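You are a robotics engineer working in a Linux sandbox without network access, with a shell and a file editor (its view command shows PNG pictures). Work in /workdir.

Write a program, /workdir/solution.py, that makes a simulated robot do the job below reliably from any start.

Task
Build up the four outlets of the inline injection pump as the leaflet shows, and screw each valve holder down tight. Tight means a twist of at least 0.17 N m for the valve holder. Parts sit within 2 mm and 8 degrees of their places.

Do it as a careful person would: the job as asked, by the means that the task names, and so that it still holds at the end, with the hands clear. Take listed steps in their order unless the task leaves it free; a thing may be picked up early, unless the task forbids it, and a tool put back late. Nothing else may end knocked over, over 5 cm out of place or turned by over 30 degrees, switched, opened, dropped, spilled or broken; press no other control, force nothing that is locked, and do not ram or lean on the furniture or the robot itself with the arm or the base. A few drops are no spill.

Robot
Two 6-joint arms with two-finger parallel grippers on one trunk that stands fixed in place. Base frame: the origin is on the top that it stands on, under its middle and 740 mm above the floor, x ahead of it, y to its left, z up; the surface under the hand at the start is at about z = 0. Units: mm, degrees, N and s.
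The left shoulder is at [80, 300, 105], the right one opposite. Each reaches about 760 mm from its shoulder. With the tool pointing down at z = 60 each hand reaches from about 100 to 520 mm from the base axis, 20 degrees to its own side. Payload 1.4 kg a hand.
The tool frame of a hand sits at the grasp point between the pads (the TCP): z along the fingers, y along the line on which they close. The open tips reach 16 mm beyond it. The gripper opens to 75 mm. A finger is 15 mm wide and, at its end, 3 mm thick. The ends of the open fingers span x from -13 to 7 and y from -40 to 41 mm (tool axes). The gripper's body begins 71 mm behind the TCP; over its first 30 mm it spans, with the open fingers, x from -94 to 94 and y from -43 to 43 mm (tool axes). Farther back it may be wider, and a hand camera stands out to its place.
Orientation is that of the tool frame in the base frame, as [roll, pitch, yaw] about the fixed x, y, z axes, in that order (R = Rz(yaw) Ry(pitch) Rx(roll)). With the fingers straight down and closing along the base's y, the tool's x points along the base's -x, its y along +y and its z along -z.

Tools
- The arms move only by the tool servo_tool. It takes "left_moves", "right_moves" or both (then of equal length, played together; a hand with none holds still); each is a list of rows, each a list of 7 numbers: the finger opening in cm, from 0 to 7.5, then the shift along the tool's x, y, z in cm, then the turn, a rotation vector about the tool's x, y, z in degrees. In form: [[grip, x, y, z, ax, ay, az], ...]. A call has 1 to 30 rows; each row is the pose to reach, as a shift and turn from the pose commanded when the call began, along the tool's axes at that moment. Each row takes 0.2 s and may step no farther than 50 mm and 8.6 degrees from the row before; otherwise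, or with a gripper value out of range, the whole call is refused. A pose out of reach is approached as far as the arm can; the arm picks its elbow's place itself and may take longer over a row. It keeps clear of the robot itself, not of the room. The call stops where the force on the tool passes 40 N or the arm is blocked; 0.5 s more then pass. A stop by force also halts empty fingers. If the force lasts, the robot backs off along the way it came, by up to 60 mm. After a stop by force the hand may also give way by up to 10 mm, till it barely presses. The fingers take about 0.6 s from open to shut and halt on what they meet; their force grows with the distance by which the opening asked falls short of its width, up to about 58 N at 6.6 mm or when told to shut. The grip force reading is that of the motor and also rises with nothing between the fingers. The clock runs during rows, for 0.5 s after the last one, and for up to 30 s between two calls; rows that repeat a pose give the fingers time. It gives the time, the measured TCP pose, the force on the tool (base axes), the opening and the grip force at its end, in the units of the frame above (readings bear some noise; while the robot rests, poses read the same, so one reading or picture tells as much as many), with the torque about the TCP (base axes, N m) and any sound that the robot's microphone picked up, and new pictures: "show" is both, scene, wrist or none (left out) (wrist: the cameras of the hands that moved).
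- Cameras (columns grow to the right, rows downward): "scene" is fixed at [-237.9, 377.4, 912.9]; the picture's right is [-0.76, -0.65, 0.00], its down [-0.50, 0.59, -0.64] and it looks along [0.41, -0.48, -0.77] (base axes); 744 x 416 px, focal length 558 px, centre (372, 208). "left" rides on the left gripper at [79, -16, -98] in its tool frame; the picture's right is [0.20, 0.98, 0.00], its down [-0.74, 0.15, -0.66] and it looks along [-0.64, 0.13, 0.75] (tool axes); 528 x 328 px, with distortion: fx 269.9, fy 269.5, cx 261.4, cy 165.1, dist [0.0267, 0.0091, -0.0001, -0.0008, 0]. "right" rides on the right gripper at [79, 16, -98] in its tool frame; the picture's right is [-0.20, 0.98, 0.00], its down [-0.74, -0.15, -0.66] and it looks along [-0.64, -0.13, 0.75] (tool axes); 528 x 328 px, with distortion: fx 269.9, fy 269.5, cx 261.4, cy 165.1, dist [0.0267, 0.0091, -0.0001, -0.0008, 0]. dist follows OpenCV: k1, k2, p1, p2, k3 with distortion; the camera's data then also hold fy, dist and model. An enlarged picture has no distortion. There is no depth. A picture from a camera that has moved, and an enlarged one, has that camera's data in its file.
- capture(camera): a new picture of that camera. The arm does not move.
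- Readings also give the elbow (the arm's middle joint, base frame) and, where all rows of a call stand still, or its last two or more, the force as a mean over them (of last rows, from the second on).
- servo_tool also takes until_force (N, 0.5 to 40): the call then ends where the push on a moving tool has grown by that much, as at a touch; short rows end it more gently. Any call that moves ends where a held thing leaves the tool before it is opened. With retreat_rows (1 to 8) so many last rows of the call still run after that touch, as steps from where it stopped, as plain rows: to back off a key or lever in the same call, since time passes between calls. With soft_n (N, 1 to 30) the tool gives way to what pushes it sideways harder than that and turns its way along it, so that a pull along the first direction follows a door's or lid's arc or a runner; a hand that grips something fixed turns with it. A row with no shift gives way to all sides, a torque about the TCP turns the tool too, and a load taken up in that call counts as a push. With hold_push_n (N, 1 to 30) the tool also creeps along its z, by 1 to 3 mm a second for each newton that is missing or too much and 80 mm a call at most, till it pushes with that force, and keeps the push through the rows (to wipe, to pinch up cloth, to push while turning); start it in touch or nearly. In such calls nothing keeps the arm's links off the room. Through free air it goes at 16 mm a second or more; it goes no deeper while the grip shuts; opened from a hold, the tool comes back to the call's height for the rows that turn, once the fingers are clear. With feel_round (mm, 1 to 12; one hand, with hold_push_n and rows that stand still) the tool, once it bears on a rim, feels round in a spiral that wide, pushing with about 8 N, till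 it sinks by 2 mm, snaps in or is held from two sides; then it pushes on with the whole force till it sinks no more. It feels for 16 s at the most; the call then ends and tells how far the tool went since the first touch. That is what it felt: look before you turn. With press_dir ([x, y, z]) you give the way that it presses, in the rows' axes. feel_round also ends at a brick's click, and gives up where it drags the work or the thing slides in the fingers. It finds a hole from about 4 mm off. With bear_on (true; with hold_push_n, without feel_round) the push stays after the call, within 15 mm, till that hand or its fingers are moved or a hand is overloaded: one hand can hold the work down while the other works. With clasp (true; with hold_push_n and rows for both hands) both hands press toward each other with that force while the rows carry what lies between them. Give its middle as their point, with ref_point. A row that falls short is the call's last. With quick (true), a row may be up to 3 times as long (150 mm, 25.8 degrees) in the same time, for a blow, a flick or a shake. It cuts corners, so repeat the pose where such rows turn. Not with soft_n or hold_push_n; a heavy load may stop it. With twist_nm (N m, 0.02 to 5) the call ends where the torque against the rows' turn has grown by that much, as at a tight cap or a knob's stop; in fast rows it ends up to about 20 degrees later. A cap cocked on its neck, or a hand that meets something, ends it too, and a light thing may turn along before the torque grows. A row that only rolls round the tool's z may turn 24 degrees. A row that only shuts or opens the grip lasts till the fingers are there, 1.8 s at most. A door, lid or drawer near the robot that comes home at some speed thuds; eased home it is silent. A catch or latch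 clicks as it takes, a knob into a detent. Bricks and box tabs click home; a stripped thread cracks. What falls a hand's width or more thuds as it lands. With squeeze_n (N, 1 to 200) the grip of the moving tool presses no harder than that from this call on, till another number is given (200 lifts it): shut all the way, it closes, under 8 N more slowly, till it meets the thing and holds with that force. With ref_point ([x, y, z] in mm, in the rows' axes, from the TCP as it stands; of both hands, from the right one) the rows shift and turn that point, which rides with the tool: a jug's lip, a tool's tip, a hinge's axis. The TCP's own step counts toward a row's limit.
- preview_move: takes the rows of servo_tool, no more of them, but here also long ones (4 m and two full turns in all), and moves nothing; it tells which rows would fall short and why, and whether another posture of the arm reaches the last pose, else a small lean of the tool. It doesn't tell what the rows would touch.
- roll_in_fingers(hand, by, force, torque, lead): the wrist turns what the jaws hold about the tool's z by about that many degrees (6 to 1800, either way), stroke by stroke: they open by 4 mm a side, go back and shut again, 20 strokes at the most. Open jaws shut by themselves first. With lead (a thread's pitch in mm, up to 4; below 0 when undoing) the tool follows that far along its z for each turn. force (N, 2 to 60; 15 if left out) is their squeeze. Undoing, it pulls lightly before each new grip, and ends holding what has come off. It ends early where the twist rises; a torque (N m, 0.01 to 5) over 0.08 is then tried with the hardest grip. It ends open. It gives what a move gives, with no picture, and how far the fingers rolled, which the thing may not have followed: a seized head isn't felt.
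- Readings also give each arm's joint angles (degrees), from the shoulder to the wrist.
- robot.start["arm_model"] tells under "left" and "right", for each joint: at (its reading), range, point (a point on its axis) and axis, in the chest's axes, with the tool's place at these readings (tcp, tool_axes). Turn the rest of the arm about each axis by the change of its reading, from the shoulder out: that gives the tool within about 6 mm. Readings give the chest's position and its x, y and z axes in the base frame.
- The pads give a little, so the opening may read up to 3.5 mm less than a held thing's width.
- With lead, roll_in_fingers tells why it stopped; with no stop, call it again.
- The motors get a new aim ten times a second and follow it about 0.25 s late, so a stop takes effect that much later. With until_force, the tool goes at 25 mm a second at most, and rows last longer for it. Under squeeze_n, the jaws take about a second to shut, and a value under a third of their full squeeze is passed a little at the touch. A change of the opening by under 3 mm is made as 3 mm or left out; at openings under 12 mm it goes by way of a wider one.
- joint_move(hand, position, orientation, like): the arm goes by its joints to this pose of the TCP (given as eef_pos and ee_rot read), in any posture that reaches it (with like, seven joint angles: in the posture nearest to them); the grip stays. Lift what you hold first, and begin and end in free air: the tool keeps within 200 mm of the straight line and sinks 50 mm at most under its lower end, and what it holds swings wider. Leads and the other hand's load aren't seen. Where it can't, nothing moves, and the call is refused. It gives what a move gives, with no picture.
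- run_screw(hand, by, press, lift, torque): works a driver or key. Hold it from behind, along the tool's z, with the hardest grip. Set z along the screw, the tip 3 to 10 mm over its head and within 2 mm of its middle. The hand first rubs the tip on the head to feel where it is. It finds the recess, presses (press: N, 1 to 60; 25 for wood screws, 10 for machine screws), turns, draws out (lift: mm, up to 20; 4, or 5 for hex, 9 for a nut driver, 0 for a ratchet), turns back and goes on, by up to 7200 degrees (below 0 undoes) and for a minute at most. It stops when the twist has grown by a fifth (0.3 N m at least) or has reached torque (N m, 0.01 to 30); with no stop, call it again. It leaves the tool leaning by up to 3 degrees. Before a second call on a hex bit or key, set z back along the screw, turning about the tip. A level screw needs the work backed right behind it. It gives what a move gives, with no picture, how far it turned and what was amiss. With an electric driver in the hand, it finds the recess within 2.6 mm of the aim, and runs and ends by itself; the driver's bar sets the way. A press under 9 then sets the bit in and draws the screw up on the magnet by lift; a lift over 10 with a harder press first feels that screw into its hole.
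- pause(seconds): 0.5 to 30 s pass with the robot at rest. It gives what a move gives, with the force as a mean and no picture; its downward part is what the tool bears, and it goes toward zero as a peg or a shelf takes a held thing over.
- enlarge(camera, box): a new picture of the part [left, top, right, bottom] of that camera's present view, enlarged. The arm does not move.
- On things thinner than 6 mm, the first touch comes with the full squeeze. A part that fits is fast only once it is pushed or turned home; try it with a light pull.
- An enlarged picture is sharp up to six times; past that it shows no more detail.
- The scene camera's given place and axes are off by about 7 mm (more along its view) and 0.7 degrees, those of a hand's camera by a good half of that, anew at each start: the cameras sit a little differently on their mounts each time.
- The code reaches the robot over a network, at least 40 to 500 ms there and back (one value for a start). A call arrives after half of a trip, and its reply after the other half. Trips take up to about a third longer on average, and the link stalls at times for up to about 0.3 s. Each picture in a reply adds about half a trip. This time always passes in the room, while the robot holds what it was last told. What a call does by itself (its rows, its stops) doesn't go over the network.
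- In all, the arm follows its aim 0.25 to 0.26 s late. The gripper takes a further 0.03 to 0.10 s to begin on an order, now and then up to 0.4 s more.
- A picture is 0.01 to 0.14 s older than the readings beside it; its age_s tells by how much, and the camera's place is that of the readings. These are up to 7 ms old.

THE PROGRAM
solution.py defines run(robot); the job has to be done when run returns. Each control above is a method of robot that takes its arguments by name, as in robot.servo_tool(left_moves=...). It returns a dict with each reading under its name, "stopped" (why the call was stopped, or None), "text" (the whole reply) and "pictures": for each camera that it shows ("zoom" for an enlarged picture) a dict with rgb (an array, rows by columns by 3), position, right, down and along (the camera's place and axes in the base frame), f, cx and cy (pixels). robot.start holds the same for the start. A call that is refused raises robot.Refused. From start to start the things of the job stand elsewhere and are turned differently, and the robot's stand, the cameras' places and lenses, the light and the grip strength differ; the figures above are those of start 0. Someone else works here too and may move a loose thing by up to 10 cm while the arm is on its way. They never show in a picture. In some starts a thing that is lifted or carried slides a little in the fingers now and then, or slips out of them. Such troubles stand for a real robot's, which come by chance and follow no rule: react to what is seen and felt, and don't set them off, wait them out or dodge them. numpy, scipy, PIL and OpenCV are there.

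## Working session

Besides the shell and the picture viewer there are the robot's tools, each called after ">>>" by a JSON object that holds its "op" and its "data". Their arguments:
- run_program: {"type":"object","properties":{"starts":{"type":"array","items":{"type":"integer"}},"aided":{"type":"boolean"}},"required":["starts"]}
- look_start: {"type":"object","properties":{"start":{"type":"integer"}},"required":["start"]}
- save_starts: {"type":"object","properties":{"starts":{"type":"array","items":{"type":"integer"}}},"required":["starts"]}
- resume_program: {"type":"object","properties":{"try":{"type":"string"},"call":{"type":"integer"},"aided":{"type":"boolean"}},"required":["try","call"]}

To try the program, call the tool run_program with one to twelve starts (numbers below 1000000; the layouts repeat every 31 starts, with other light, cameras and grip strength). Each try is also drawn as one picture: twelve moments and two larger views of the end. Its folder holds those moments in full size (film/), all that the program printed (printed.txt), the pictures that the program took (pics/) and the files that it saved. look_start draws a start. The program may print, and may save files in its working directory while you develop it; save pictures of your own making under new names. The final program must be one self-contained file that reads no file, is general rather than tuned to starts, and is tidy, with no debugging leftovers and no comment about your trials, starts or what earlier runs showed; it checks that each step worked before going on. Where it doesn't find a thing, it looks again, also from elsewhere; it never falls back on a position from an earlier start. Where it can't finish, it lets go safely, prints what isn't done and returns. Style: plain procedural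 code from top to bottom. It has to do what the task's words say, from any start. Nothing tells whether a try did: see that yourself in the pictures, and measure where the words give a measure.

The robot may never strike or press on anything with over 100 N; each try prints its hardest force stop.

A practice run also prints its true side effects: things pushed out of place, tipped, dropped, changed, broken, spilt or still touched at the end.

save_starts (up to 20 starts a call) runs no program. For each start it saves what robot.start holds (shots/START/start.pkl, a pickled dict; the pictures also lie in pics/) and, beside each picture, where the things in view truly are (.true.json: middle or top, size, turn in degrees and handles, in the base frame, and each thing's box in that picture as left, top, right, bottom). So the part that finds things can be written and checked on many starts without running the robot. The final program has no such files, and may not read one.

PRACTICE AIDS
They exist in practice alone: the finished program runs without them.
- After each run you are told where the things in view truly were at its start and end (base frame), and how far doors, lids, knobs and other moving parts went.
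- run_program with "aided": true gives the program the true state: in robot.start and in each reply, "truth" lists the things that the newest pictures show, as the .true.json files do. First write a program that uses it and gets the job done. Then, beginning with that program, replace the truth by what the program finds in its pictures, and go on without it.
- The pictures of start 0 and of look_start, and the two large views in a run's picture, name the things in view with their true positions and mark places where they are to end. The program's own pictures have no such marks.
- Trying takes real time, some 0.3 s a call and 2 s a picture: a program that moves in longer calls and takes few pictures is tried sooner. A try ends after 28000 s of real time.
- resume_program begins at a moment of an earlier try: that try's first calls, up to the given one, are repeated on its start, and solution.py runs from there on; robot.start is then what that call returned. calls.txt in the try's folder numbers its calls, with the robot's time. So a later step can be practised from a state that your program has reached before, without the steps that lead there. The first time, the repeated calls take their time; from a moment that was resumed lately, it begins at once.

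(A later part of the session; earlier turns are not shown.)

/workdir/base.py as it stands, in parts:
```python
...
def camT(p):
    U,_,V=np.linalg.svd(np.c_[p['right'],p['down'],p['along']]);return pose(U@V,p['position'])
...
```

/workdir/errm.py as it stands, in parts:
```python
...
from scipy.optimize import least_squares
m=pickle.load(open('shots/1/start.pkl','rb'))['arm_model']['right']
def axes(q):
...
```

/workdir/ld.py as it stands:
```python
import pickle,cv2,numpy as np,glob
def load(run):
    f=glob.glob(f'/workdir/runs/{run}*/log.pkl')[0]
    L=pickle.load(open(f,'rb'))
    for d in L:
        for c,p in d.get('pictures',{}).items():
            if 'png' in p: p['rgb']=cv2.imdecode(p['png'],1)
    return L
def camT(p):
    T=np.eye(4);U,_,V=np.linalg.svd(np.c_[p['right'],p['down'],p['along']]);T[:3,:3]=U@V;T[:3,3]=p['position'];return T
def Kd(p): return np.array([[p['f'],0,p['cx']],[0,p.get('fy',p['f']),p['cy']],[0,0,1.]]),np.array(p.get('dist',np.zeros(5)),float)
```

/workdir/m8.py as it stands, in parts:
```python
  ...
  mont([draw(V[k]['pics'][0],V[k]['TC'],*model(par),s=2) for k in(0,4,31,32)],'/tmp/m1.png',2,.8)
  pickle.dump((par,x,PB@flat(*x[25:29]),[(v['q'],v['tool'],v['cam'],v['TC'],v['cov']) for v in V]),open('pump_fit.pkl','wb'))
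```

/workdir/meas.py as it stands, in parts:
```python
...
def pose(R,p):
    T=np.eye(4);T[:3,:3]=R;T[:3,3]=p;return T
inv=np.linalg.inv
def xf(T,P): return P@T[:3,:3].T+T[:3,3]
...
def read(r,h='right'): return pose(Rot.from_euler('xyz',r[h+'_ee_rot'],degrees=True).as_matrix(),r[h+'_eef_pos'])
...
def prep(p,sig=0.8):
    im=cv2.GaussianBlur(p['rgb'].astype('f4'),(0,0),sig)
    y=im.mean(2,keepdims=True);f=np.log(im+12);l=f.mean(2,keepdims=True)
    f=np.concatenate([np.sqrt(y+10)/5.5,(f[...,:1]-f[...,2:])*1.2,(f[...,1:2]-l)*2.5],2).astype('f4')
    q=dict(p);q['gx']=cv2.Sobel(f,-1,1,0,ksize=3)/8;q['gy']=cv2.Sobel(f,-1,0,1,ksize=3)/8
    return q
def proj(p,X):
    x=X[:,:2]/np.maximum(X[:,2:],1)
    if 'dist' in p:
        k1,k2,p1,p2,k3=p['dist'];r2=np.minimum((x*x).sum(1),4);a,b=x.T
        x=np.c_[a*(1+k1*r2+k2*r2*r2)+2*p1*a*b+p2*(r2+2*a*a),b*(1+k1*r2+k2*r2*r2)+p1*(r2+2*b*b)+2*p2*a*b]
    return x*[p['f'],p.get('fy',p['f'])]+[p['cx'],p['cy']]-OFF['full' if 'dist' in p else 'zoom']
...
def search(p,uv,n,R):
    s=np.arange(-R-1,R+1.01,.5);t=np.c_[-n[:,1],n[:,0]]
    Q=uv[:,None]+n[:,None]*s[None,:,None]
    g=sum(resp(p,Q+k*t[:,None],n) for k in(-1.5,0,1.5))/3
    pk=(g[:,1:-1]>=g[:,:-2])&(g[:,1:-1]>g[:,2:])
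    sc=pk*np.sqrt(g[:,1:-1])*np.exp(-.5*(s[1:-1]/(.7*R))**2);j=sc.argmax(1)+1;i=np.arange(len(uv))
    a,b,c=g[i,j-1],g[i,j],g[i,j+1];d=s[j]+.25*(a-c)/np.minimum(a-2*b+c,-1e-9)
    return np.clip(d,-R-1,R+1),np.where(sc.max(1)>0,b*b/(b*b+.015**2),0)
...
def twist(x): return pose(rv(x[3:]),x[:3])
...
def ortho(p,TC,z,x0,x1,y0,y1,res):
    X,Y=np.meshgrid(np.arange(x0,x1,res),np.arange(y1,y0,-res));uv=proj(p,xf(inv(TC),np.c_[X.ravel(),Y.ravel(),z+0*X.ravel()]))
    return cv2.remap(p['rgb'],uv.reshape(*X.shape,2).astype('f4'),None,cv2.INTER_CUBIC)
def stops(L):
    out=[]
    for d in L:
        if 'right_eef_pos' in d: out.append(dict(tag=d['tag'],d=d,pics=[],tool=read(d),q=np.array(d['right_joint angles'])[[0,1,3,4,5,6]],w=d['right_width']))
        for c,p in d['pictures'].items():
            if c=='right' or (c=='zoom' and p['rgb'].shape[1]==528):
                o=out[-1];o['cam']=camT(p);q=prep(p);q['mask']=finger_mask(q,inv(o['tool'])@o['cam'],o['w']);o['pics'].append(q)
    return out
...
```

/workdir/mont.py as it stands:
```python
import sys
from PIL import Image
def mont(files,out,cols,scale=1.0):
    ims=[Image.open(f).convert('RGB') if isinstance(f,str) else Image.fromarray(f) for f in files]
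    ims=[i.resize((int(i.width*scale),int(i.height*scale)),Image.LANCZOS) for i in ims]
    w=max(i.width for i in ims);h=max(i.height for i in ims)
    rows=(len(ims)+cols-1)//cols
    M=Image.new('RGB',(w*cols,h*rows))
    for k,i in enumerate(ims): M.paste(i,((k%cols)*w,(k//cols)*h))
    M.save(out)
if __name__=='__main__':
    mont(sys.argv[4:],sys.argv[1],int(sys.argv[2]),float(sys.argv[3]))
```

View /tmp/m1.png

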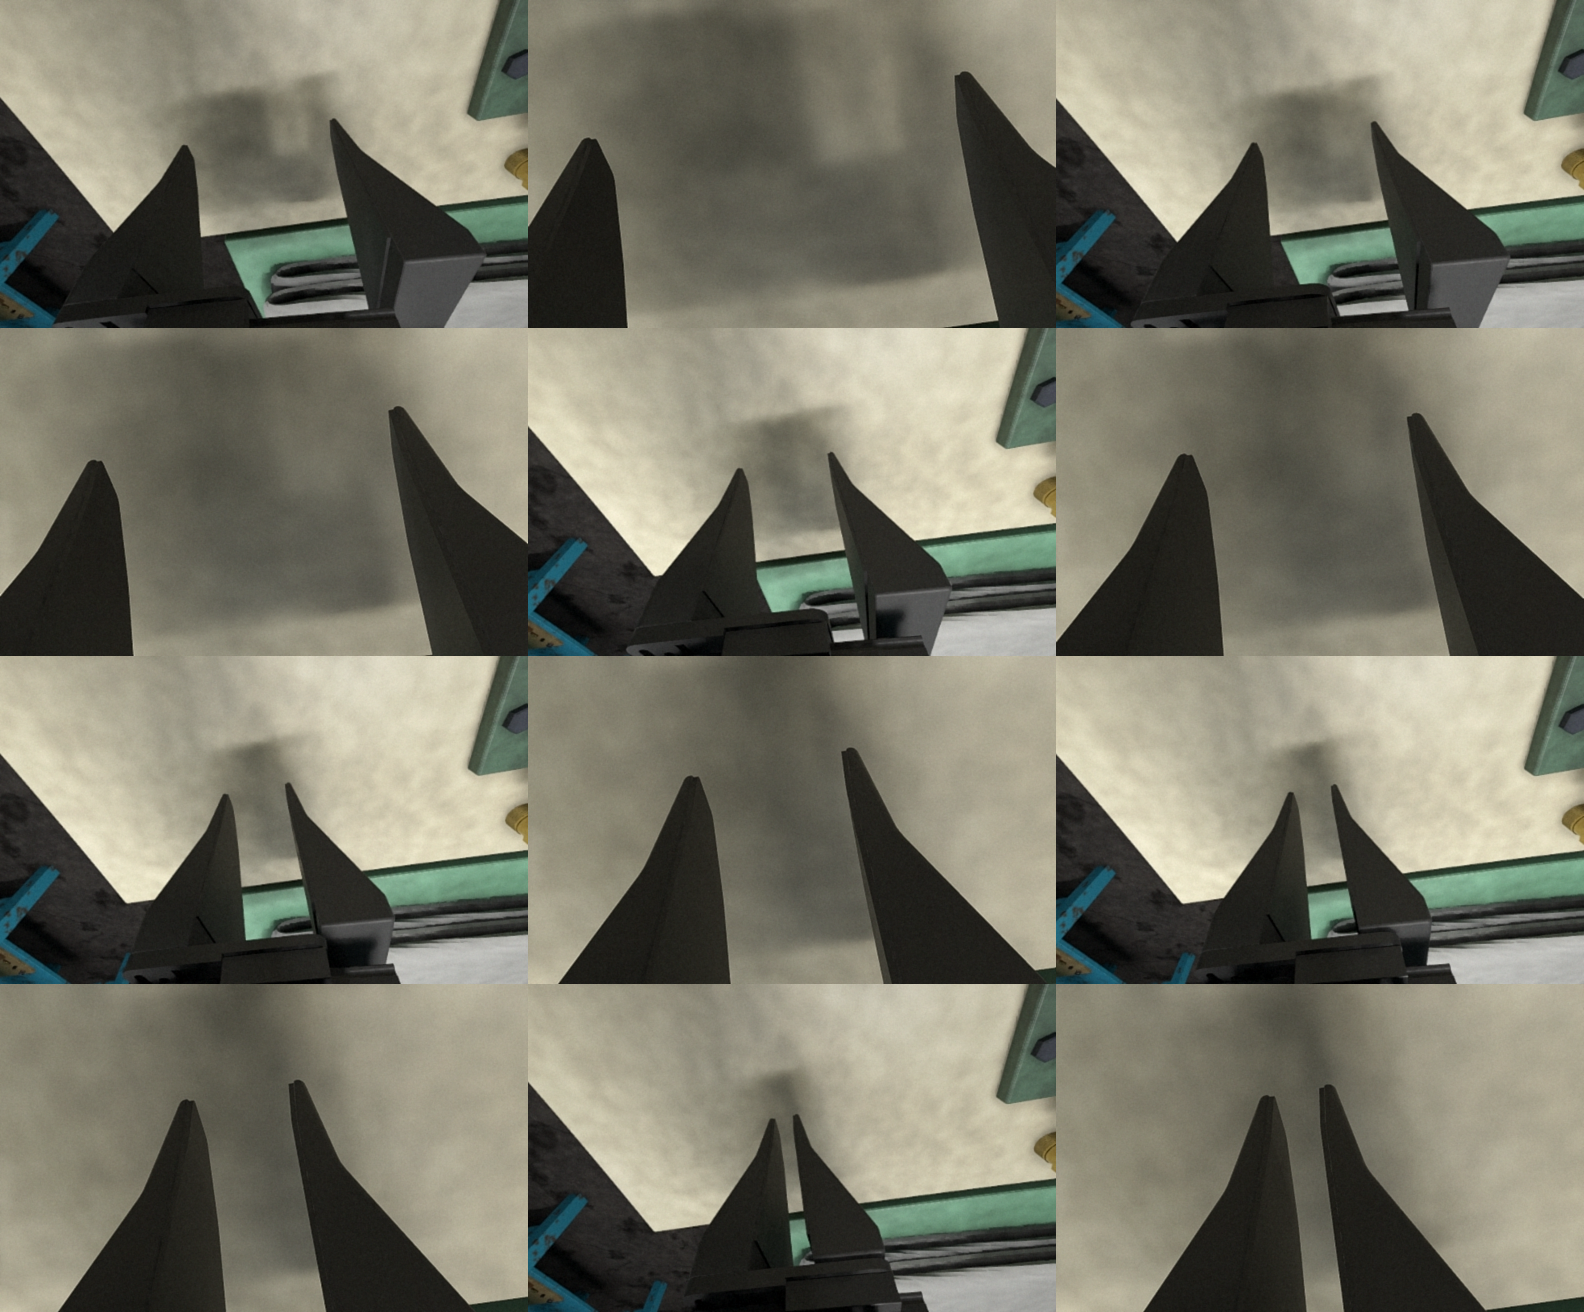

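```bash
cd /workdir && cat > m9.py <<'E'
from meas import *
from mont import mont
from scipy.optimize import least_squares
L=load('005');V=[]
for d in L:
    if d['tag']=='fing': w=d['right_width'];X=inv(read(d))@camT(d['pictures']['right']);V.append((w,prep(d['pictures']['right'],.7)))
    if d['tag']=='fz': V.append((w,prep(d['pictures']['zoom'],.7)))
print(X.round(4))
V=V[:10]
ims=[]
for w,p in (V[1],V[5],V[9]):
    im=(np.clip(p['rgb']/130.,0,1)**.6*255).astype('u1')
    for s in (-1,1):
        u=proj(p,xf(inv(X),np.array([[7,s*w/2,16.]])))[0].astype(int)
        ims.append(cv2.resize(im[max(0,u[1]-40):u[1]+90,max(0,u[0]-60):u[0]+60],None,fx=4,fy=4,interpolation=cv2.INTER_CUBIC))
mont(ims,'/tmp/m1.png',3)
E
python3 m9.py; python3 -c "
from mont import mont
mont(['shots/%d/pics/000_scene.png'%i for i in range(16)],'/tmp/m2.png',4,.6)"
```

```text
[[ -0.2023  -0.7386  -0.6431  79.2198]
 [  0.9793  -0.1526  -0.1329  16.789 ]
 [  0.      -0.6566   0.7542 -98.1341]
 [  0.       0.       0.       1.    ]]
```

View /tmp/m1.png

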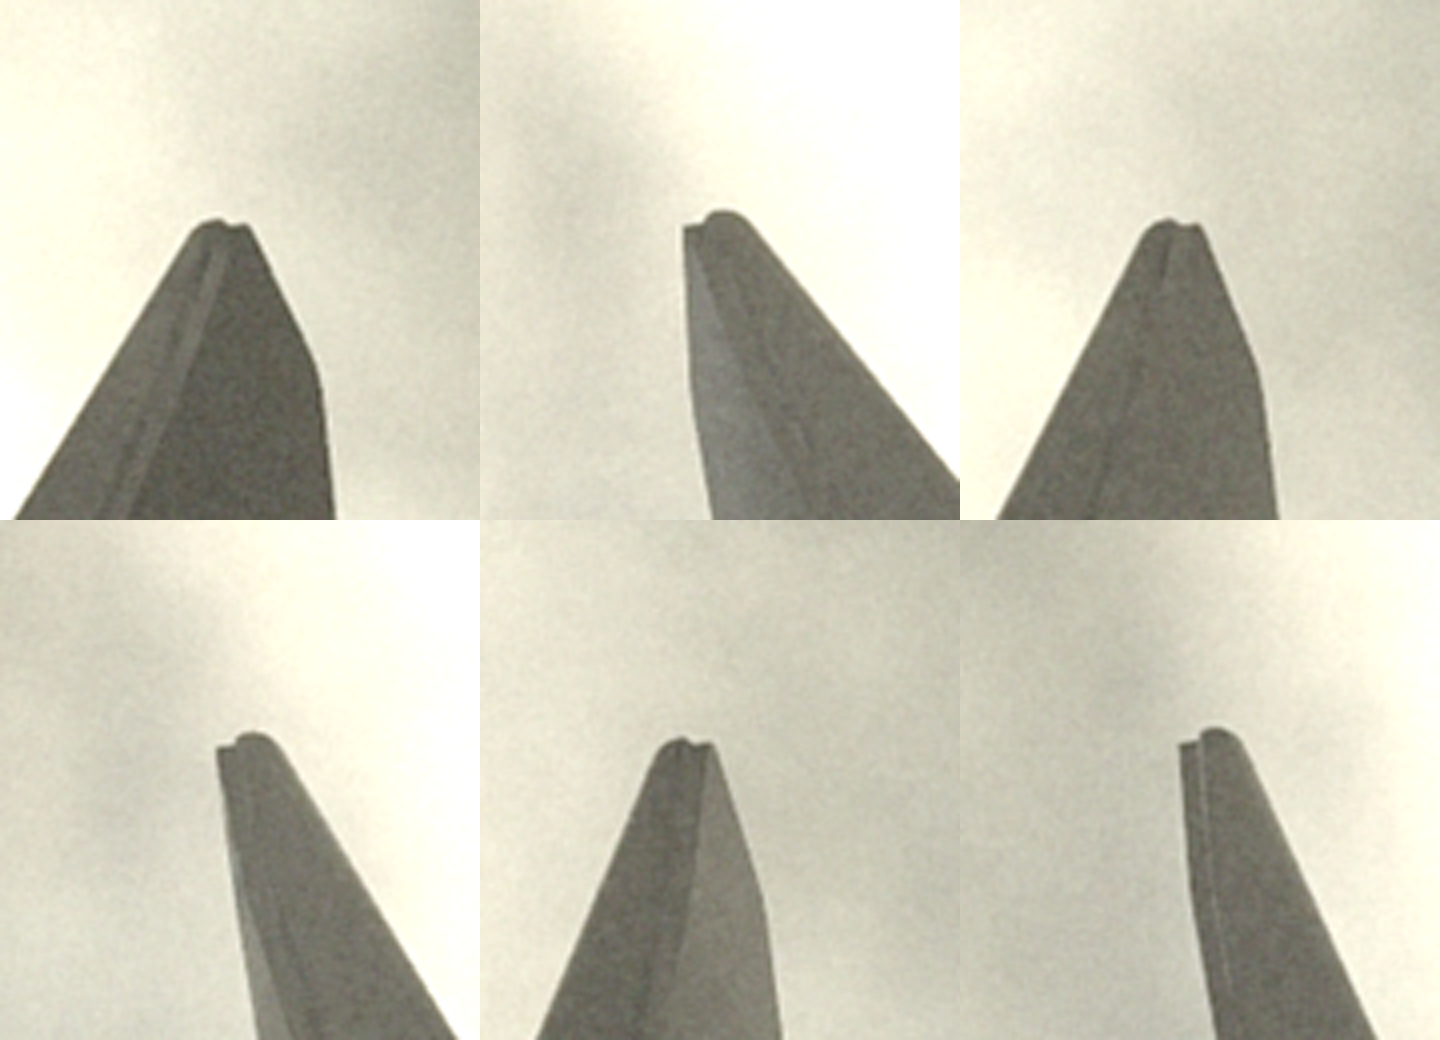

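View /tmp/m2.png

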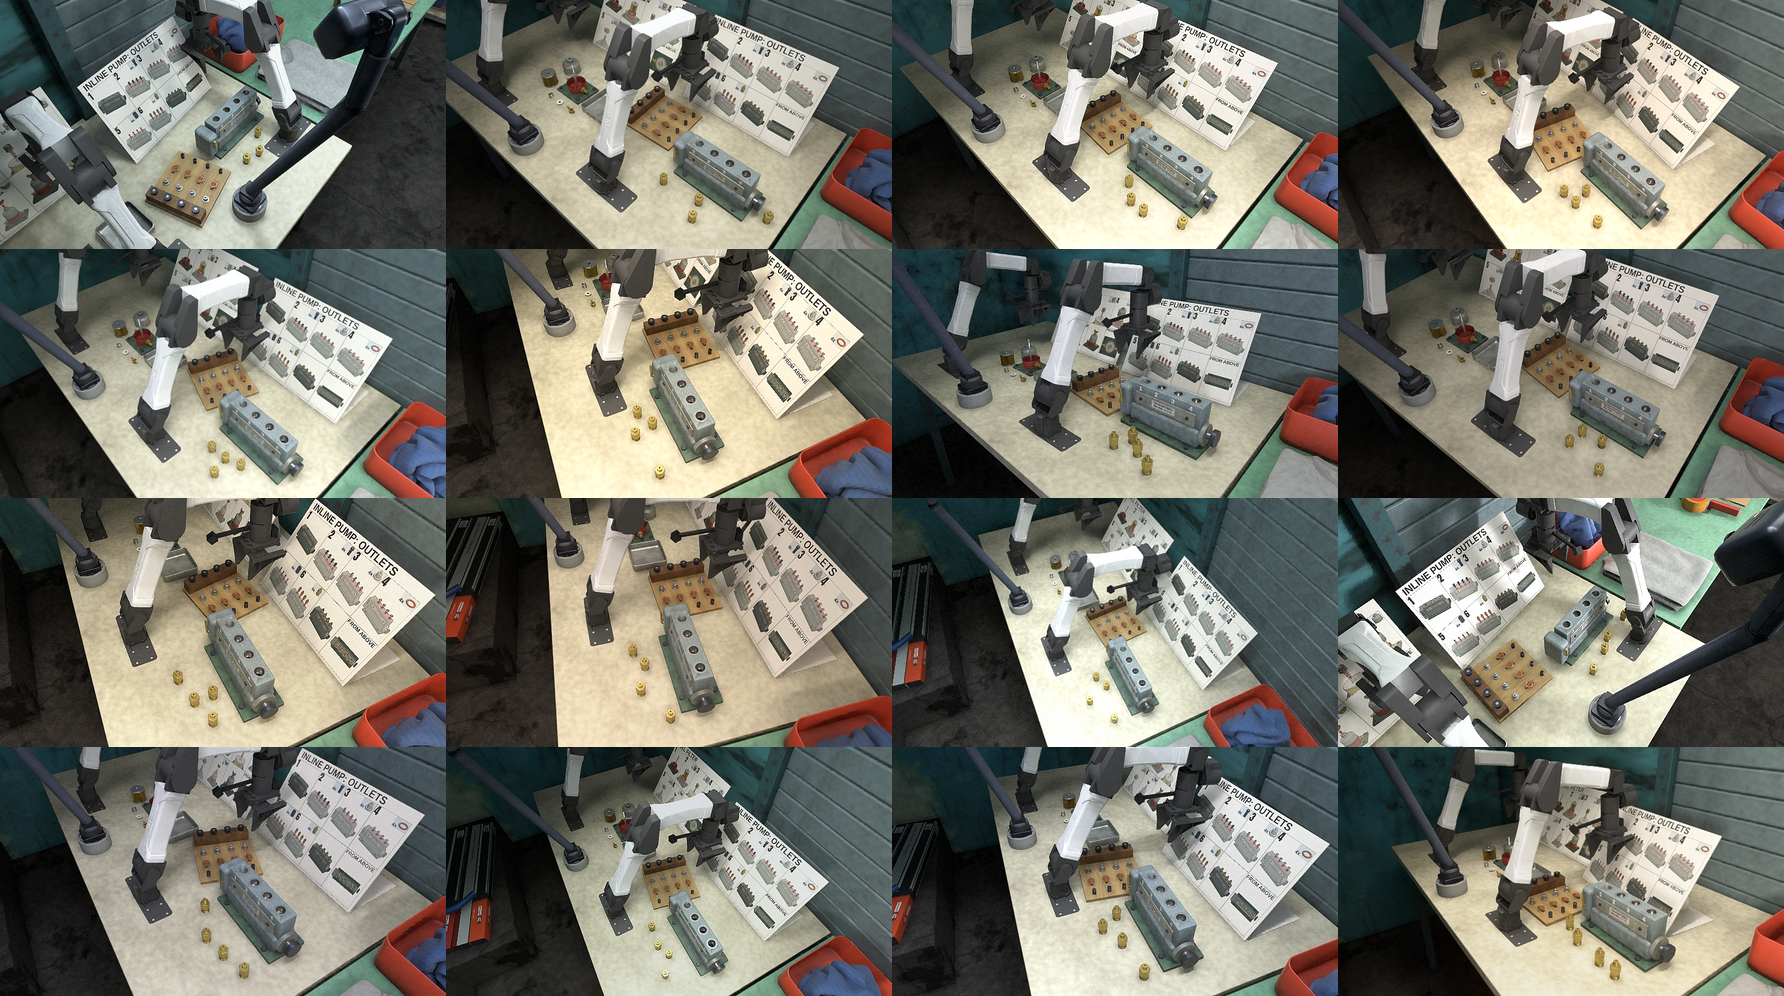

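```bash
cd /workdir && cat > m9.py <<'E'
from meas import *
from mont import mont
from scipy.optimize import least_squares
L=load('005');V=[]
for d in L:
    if d['tag']=='fing': w=d['right_width'];X=inv(read(d))@camT(d['pictures']['right']);V.append((w,prep(d['pictures']['right'],.7)))
    if d['tag']=='fz': V.append((w,prep(d['pictures']['zoom'],.7)))
V=V[:10]
par=dict(x1=-6,s=.94,t0=3.4,t1=8.5,xo=7,xo1=7,t2=28,zb=16.5,yb=2.2,tx=0,ty=0,tz=0,rx=0,ry=0,rz=0,dw=0,x2=7)
def edges(p,w):
    P=[];T=[]
    for s in(1,-1):
        def line(A,B,n):
            A=np.array(A,float);B=np.array(B,float);q=A+np.outer((np.arange(n)+.5)/n,B-A);q[:,1]=s*(q[:,1]+w/2+p['dw']);P.append(q);T.append(np.tile((B-A)*[1,s,1]/np.linalg.norm(B-A),(n,1)))
        line((6,0,16),(p['x1']+1,0,16),10)
        line((p['x1']-p['s']*2,0,14),(p['x1']-p['s']*28,0,-12),20)
        line((p['xo'],p['t0'],13),(p['xo1'],p['t1'],-2),14)
        line((p['xo1'],p['t1']+2,-9),(p['x2'],p['t2'],-40),14)
        line((7,.3,16),(7,.7,16),2)
        line((7,p['yb']-.3,p['zb']),(7,p['yb']+.3,p['zb']),2)
    return np.vstack(P),np.vstack(T)
def cam(p): return pose(np.eye(3),[p['tx'],p['ty'],p['tz']])@X@twist(np.r_[0,0,0,np.radians([p['rx'],p['ry'],p['rz']])])
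def pr(p,w,pic):
    P,T=edges(p,w);Ti=inv(cam(p));uv=proj(pic,xf(Ti,P));t=proj(pic,xf(Ti,P+.1*T))-uv;t/=np.linalg.norm(t,axis=1,keepdims=True);return uv,np.c_[t[:,1],-t[:,0]]
def tips(w,p):
    g=cv2.GaussianBlur(p['rgb'].mean(2).astype('f4'),(0,0),.8);m=(g<55).astype('u1');o=[]
    for s in(1,-1):
        u=proj(p,xf(inv(X),np.array([[7,s*(w/2+2),16.]])))[0].astype(int)
        y0,x0=max(0,u[1]-40),max(0,u[0]-35);ys,xs=np.nonzero(m[y0:u[1]+40,x0:u[0]+35]);k=ys<=ys.min()+1;o.append([xs[k].mean()+x0,ys.min()+y0])
    return np.array(o)
r=least_squares(lambda t:np.concatenate([(proj(p,xf(inv(pose(np.eye(3),t)@X),np.array([[7,s*(w/2+2),16.5] for s in(1,-1)])))-tips(w,p)).ravel() for w,p in V[1:8:2]]),[0,0,0]);print(r.x,r.fun.round(1))
par['tx'],par['ty'],par['tz']=r.x
for R,free in[(8,['t0','t1','t2']),(8,['t0','t1','t2','x1','s']),(6,['t0','t1','t2','x1','s','tx','ty','tz']),(4,list(par)),(3,list(par)),(2,list(par)),(2,list(par))]:
    obs=[]
    for w,p in V:
        uv,n=pr(par,w,p);ok=(uv>6).all(1)&(uv<[520,320]).all(1);d,wt=search(p,uv,n,R if 'dist' not in p else max(1.5,R/2));obs.append((uv+n*d[:,None],n,wt*ok))
    x0=np.array([par[f] for f in free]);sg=np.array([.4 if f[0]=='r' else 3 for f in free]);z0=np.array([0 if f[0]=='r' else par[f] for f in free])
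    def res(x):
        q={**par,**dict(zip(free,x))};return np.concatenate([((pr(q,w,p)[0]-u)*n).sum(1)*wt/.3 for (w,p),(u,n,wt) in zip(V,obs)]+[(x-z0)/sg])
    s=least_squares(res,x0,loss='cauchy');par.update(zip(free,s.x));print(R,np.median(abs(s.fun))*.3)
print({k:round(float(v),2) for k,v in par.items()})
ims=[]
for w,p in (V[1],V[5],V[9]):
    im=cv2.resize((np.clip(p['rgb']/130.,0,1)**.6*255).astype('u1'),None,fx=3,fy=3,interpolation=cv2.INTER_CUBIC)
    for u in (pr(par,w,p)[0]+.5)*3-.5: cv2.circle(im,(int(u[0]*16),int(u[1]*16)),24,(255,0,0),-1,cv2.LINE_AA,4)
    ims.append(im)
mont(ims[:2],'/tmp/m1.png',1,.8)
print(pickle.load(open('pump_fit.pkl','rb'))[1].round(2))
E
python3 m9.py
```

```text
[ 4.67719252  1.74127678 -2.02475312] [-0.1  0.6  0.4 -0.5 -0.2  0.3  0.4 -0.3  0.2 -0.2 -0.7 -0.2  0.8  0.2
 -0.9 -0.1]
8 0.695615770296731
8 0.3803578631946421
6 0.22896618067534028
4 0.2146487197800717
3 0.1946082311892067
2 0.1758344832142329
2 0.17845295822469903
{'x1': -4.62, 's': 0.74, 't0': 3.26, 't1': 5.87, 'xo': 7.43, 'xo1': 7.69, 't2': 27.77, 'zb': 15.97, 'yb': 0.23, 'tx': 4.75, 'ty': 0.65, 'tz': -1.53, 'rx': -0.06, 'ry': 0.47, 'rz': 0.27, 'dw': 0.07, 'x2': 7.51}
[ 0.22 -0.77  1.69 -1.42  0.62  1.01  0.    0.06 -0.24  0.74  1.29  0.05
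  0.75  0.04 -4.33  0.04  0.4   0.31 -0.   -0.    0.   -0.12  5.07 -0.14
  0.    1.44  1.1   0.13 -0.14]
```

View /tmp/m1.png

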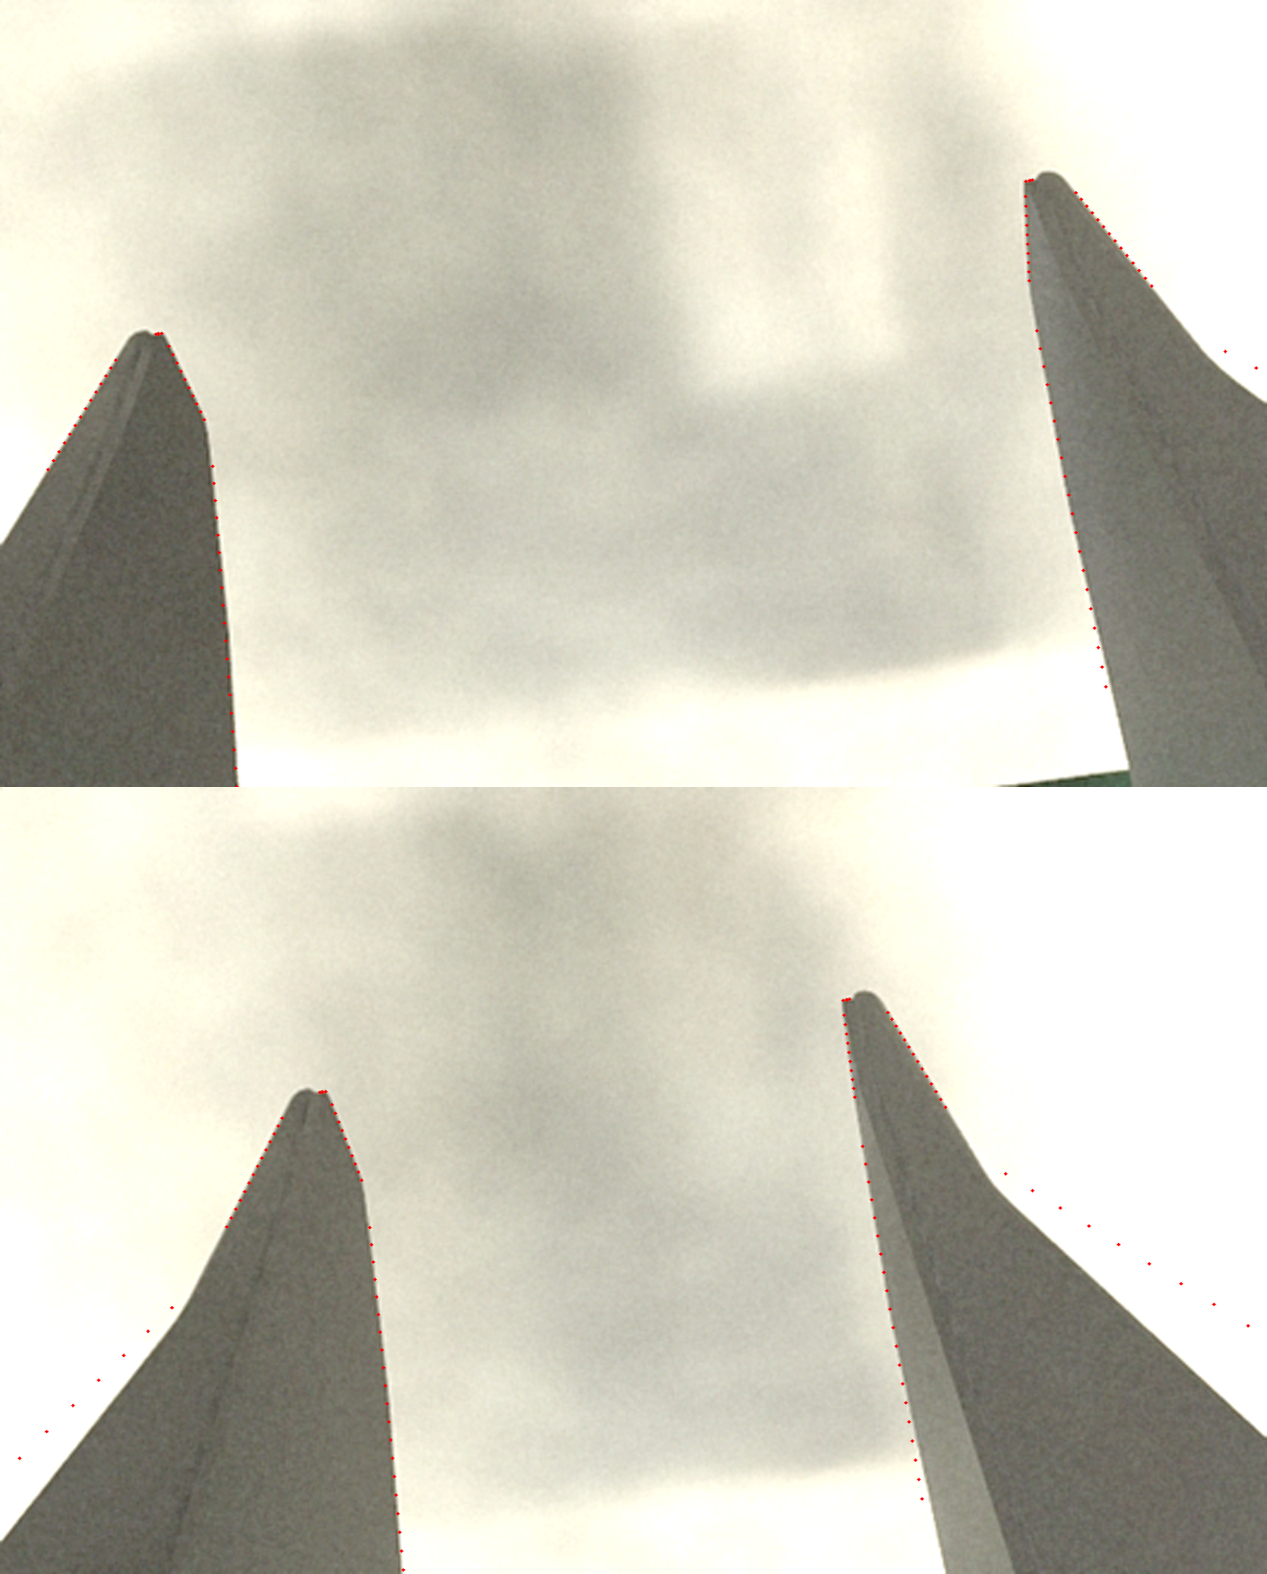

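```bash
cd /workdir && cat > m10.py <<'E'
from meas import *
from mont import mont
L=load('005');ims=[]
for d in L:
    if 'right_eef_pos' in d: T=read(d);q=d['right_joint angles']
    if d['tag']=='grip':
        p=d['pictures']['zoom'];C=camT(p);print(T.round(2),q,(inv(T)@C)[:3,3])
        im=ortho(p,inv(T@pose(np.array([[1,0,0],[0,0,1],[0,-1,0.]]),[0,0,0]))@C,0,-160,160,-40,260,.4)
        for g in range(-160,161,20):
            c=int((g+160)/.4);cv2.line(im,(c,0),(c,799),(0,0,255),1);cv2.putText(im,str(g),(c,12),0,.4,(255,255,0))
        for g in range(-40,261,20):
            c=int((260-g)/.4);cv2.line(im,(0,c),(799,c),(0,0,255),1);cv2.putText(im,str(-g),(0,c),0,.4,(255,255,0))
        ims+=[im,p['rgb']]
mont(ims[:4],'/tmp/m1.png',2)
import json
m=pickle.load(open('shots/1/start.pkl','rb'))['arm_model']['right'];print(m)
E
python3 m10.py
```

```text
[[-5.300e-01  6.800e-01  5.200e-01  3.311e+02]
 [-4.600e-01  2.900e-01 -8.400e-01 -5.596e+02]
 [-7.200e-01 -6.800e-01  1.600e-01  2.991e+02]
 [ 0.000e+00  0.000e+00  0.000e+00  1.000e+00]] [-25.6, -24.2, 0.0, 140.5, -37.0, 122.3, -49.1] [  -1.17491082 -819.15681272   -9.54859954]
[[-5.300e-01  6.800e-01  5.100e-01  3.306e+02]
 [-4.500e-01  2.800e-01 -8.500e-01 -5.596e+02]
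 [-7.200e-01 -6.800e-01  1.600e-01  2.994e+02]
 [ 0.000e+00  0.000e+00  0.000e+00  1.000e+00]] [-25.4, -24.1, 0.0, 140.5, -37.4, 123.1, -49.2] [  -1.91310166 -818.66039849   -3.40469965]
[[-5.300e-01  6.800e-01  5.100e-01  3.306e+02]
 [-4.500e-01  2.800e-01 -8.500e-01 -5.596e+02]
 [-7.200e-01 -6.800e-01  1.600e-01  2.994e+02]
 [ 0.000e+00  0.000e+00  0.000e+00  1.000e+00]] [-25.4, -24.1, 0.0, 140.5, -37.4, 123.1, -49.2] [  -1.91310166 -818.66039849   -3.40469965]
{'at': [0.24, 24.84, 0.0, 72.85, 82.26, 89.79, 0.47], 'range': [[-148.0, 173.0], [-88.0, 118.0], [0.0, 0.0], [2.0, 175.0], [-88.0, 88.0], [2.0, 178.0], [-118.0, 118.0]], 'point': [[60.0, -300.0, -40.9], [80.0, -299.9, 0.0], [80.0, -299.9, 0.0], [190.9, -299.4, 239.6], [441.7, -298.4, 266.3], [481.3, -298.2, 192.3], [441.8, -298.3, 157.0]], 'axis': [[0.0, 0.0, 1.0], [-0.0042, 1.0, 0.0], [0.0, 0.0, 0.0], [-0.0042, 1.0, 0.0], [-0.0042, 1.0, 0.0], [-1.0, -0.0042, -0.0009], [0.0009, 0.0037, -1.0]], 'slides': [False, False, False, False, False, False, False], 'tcp': [398.0, -297.6, 26.0], 'tool_axes': [[-1.0, 0.004, -0.0009], [0.004, 1.0, 0.0037], [0.0009, 0.0037, -1.0]]}
```

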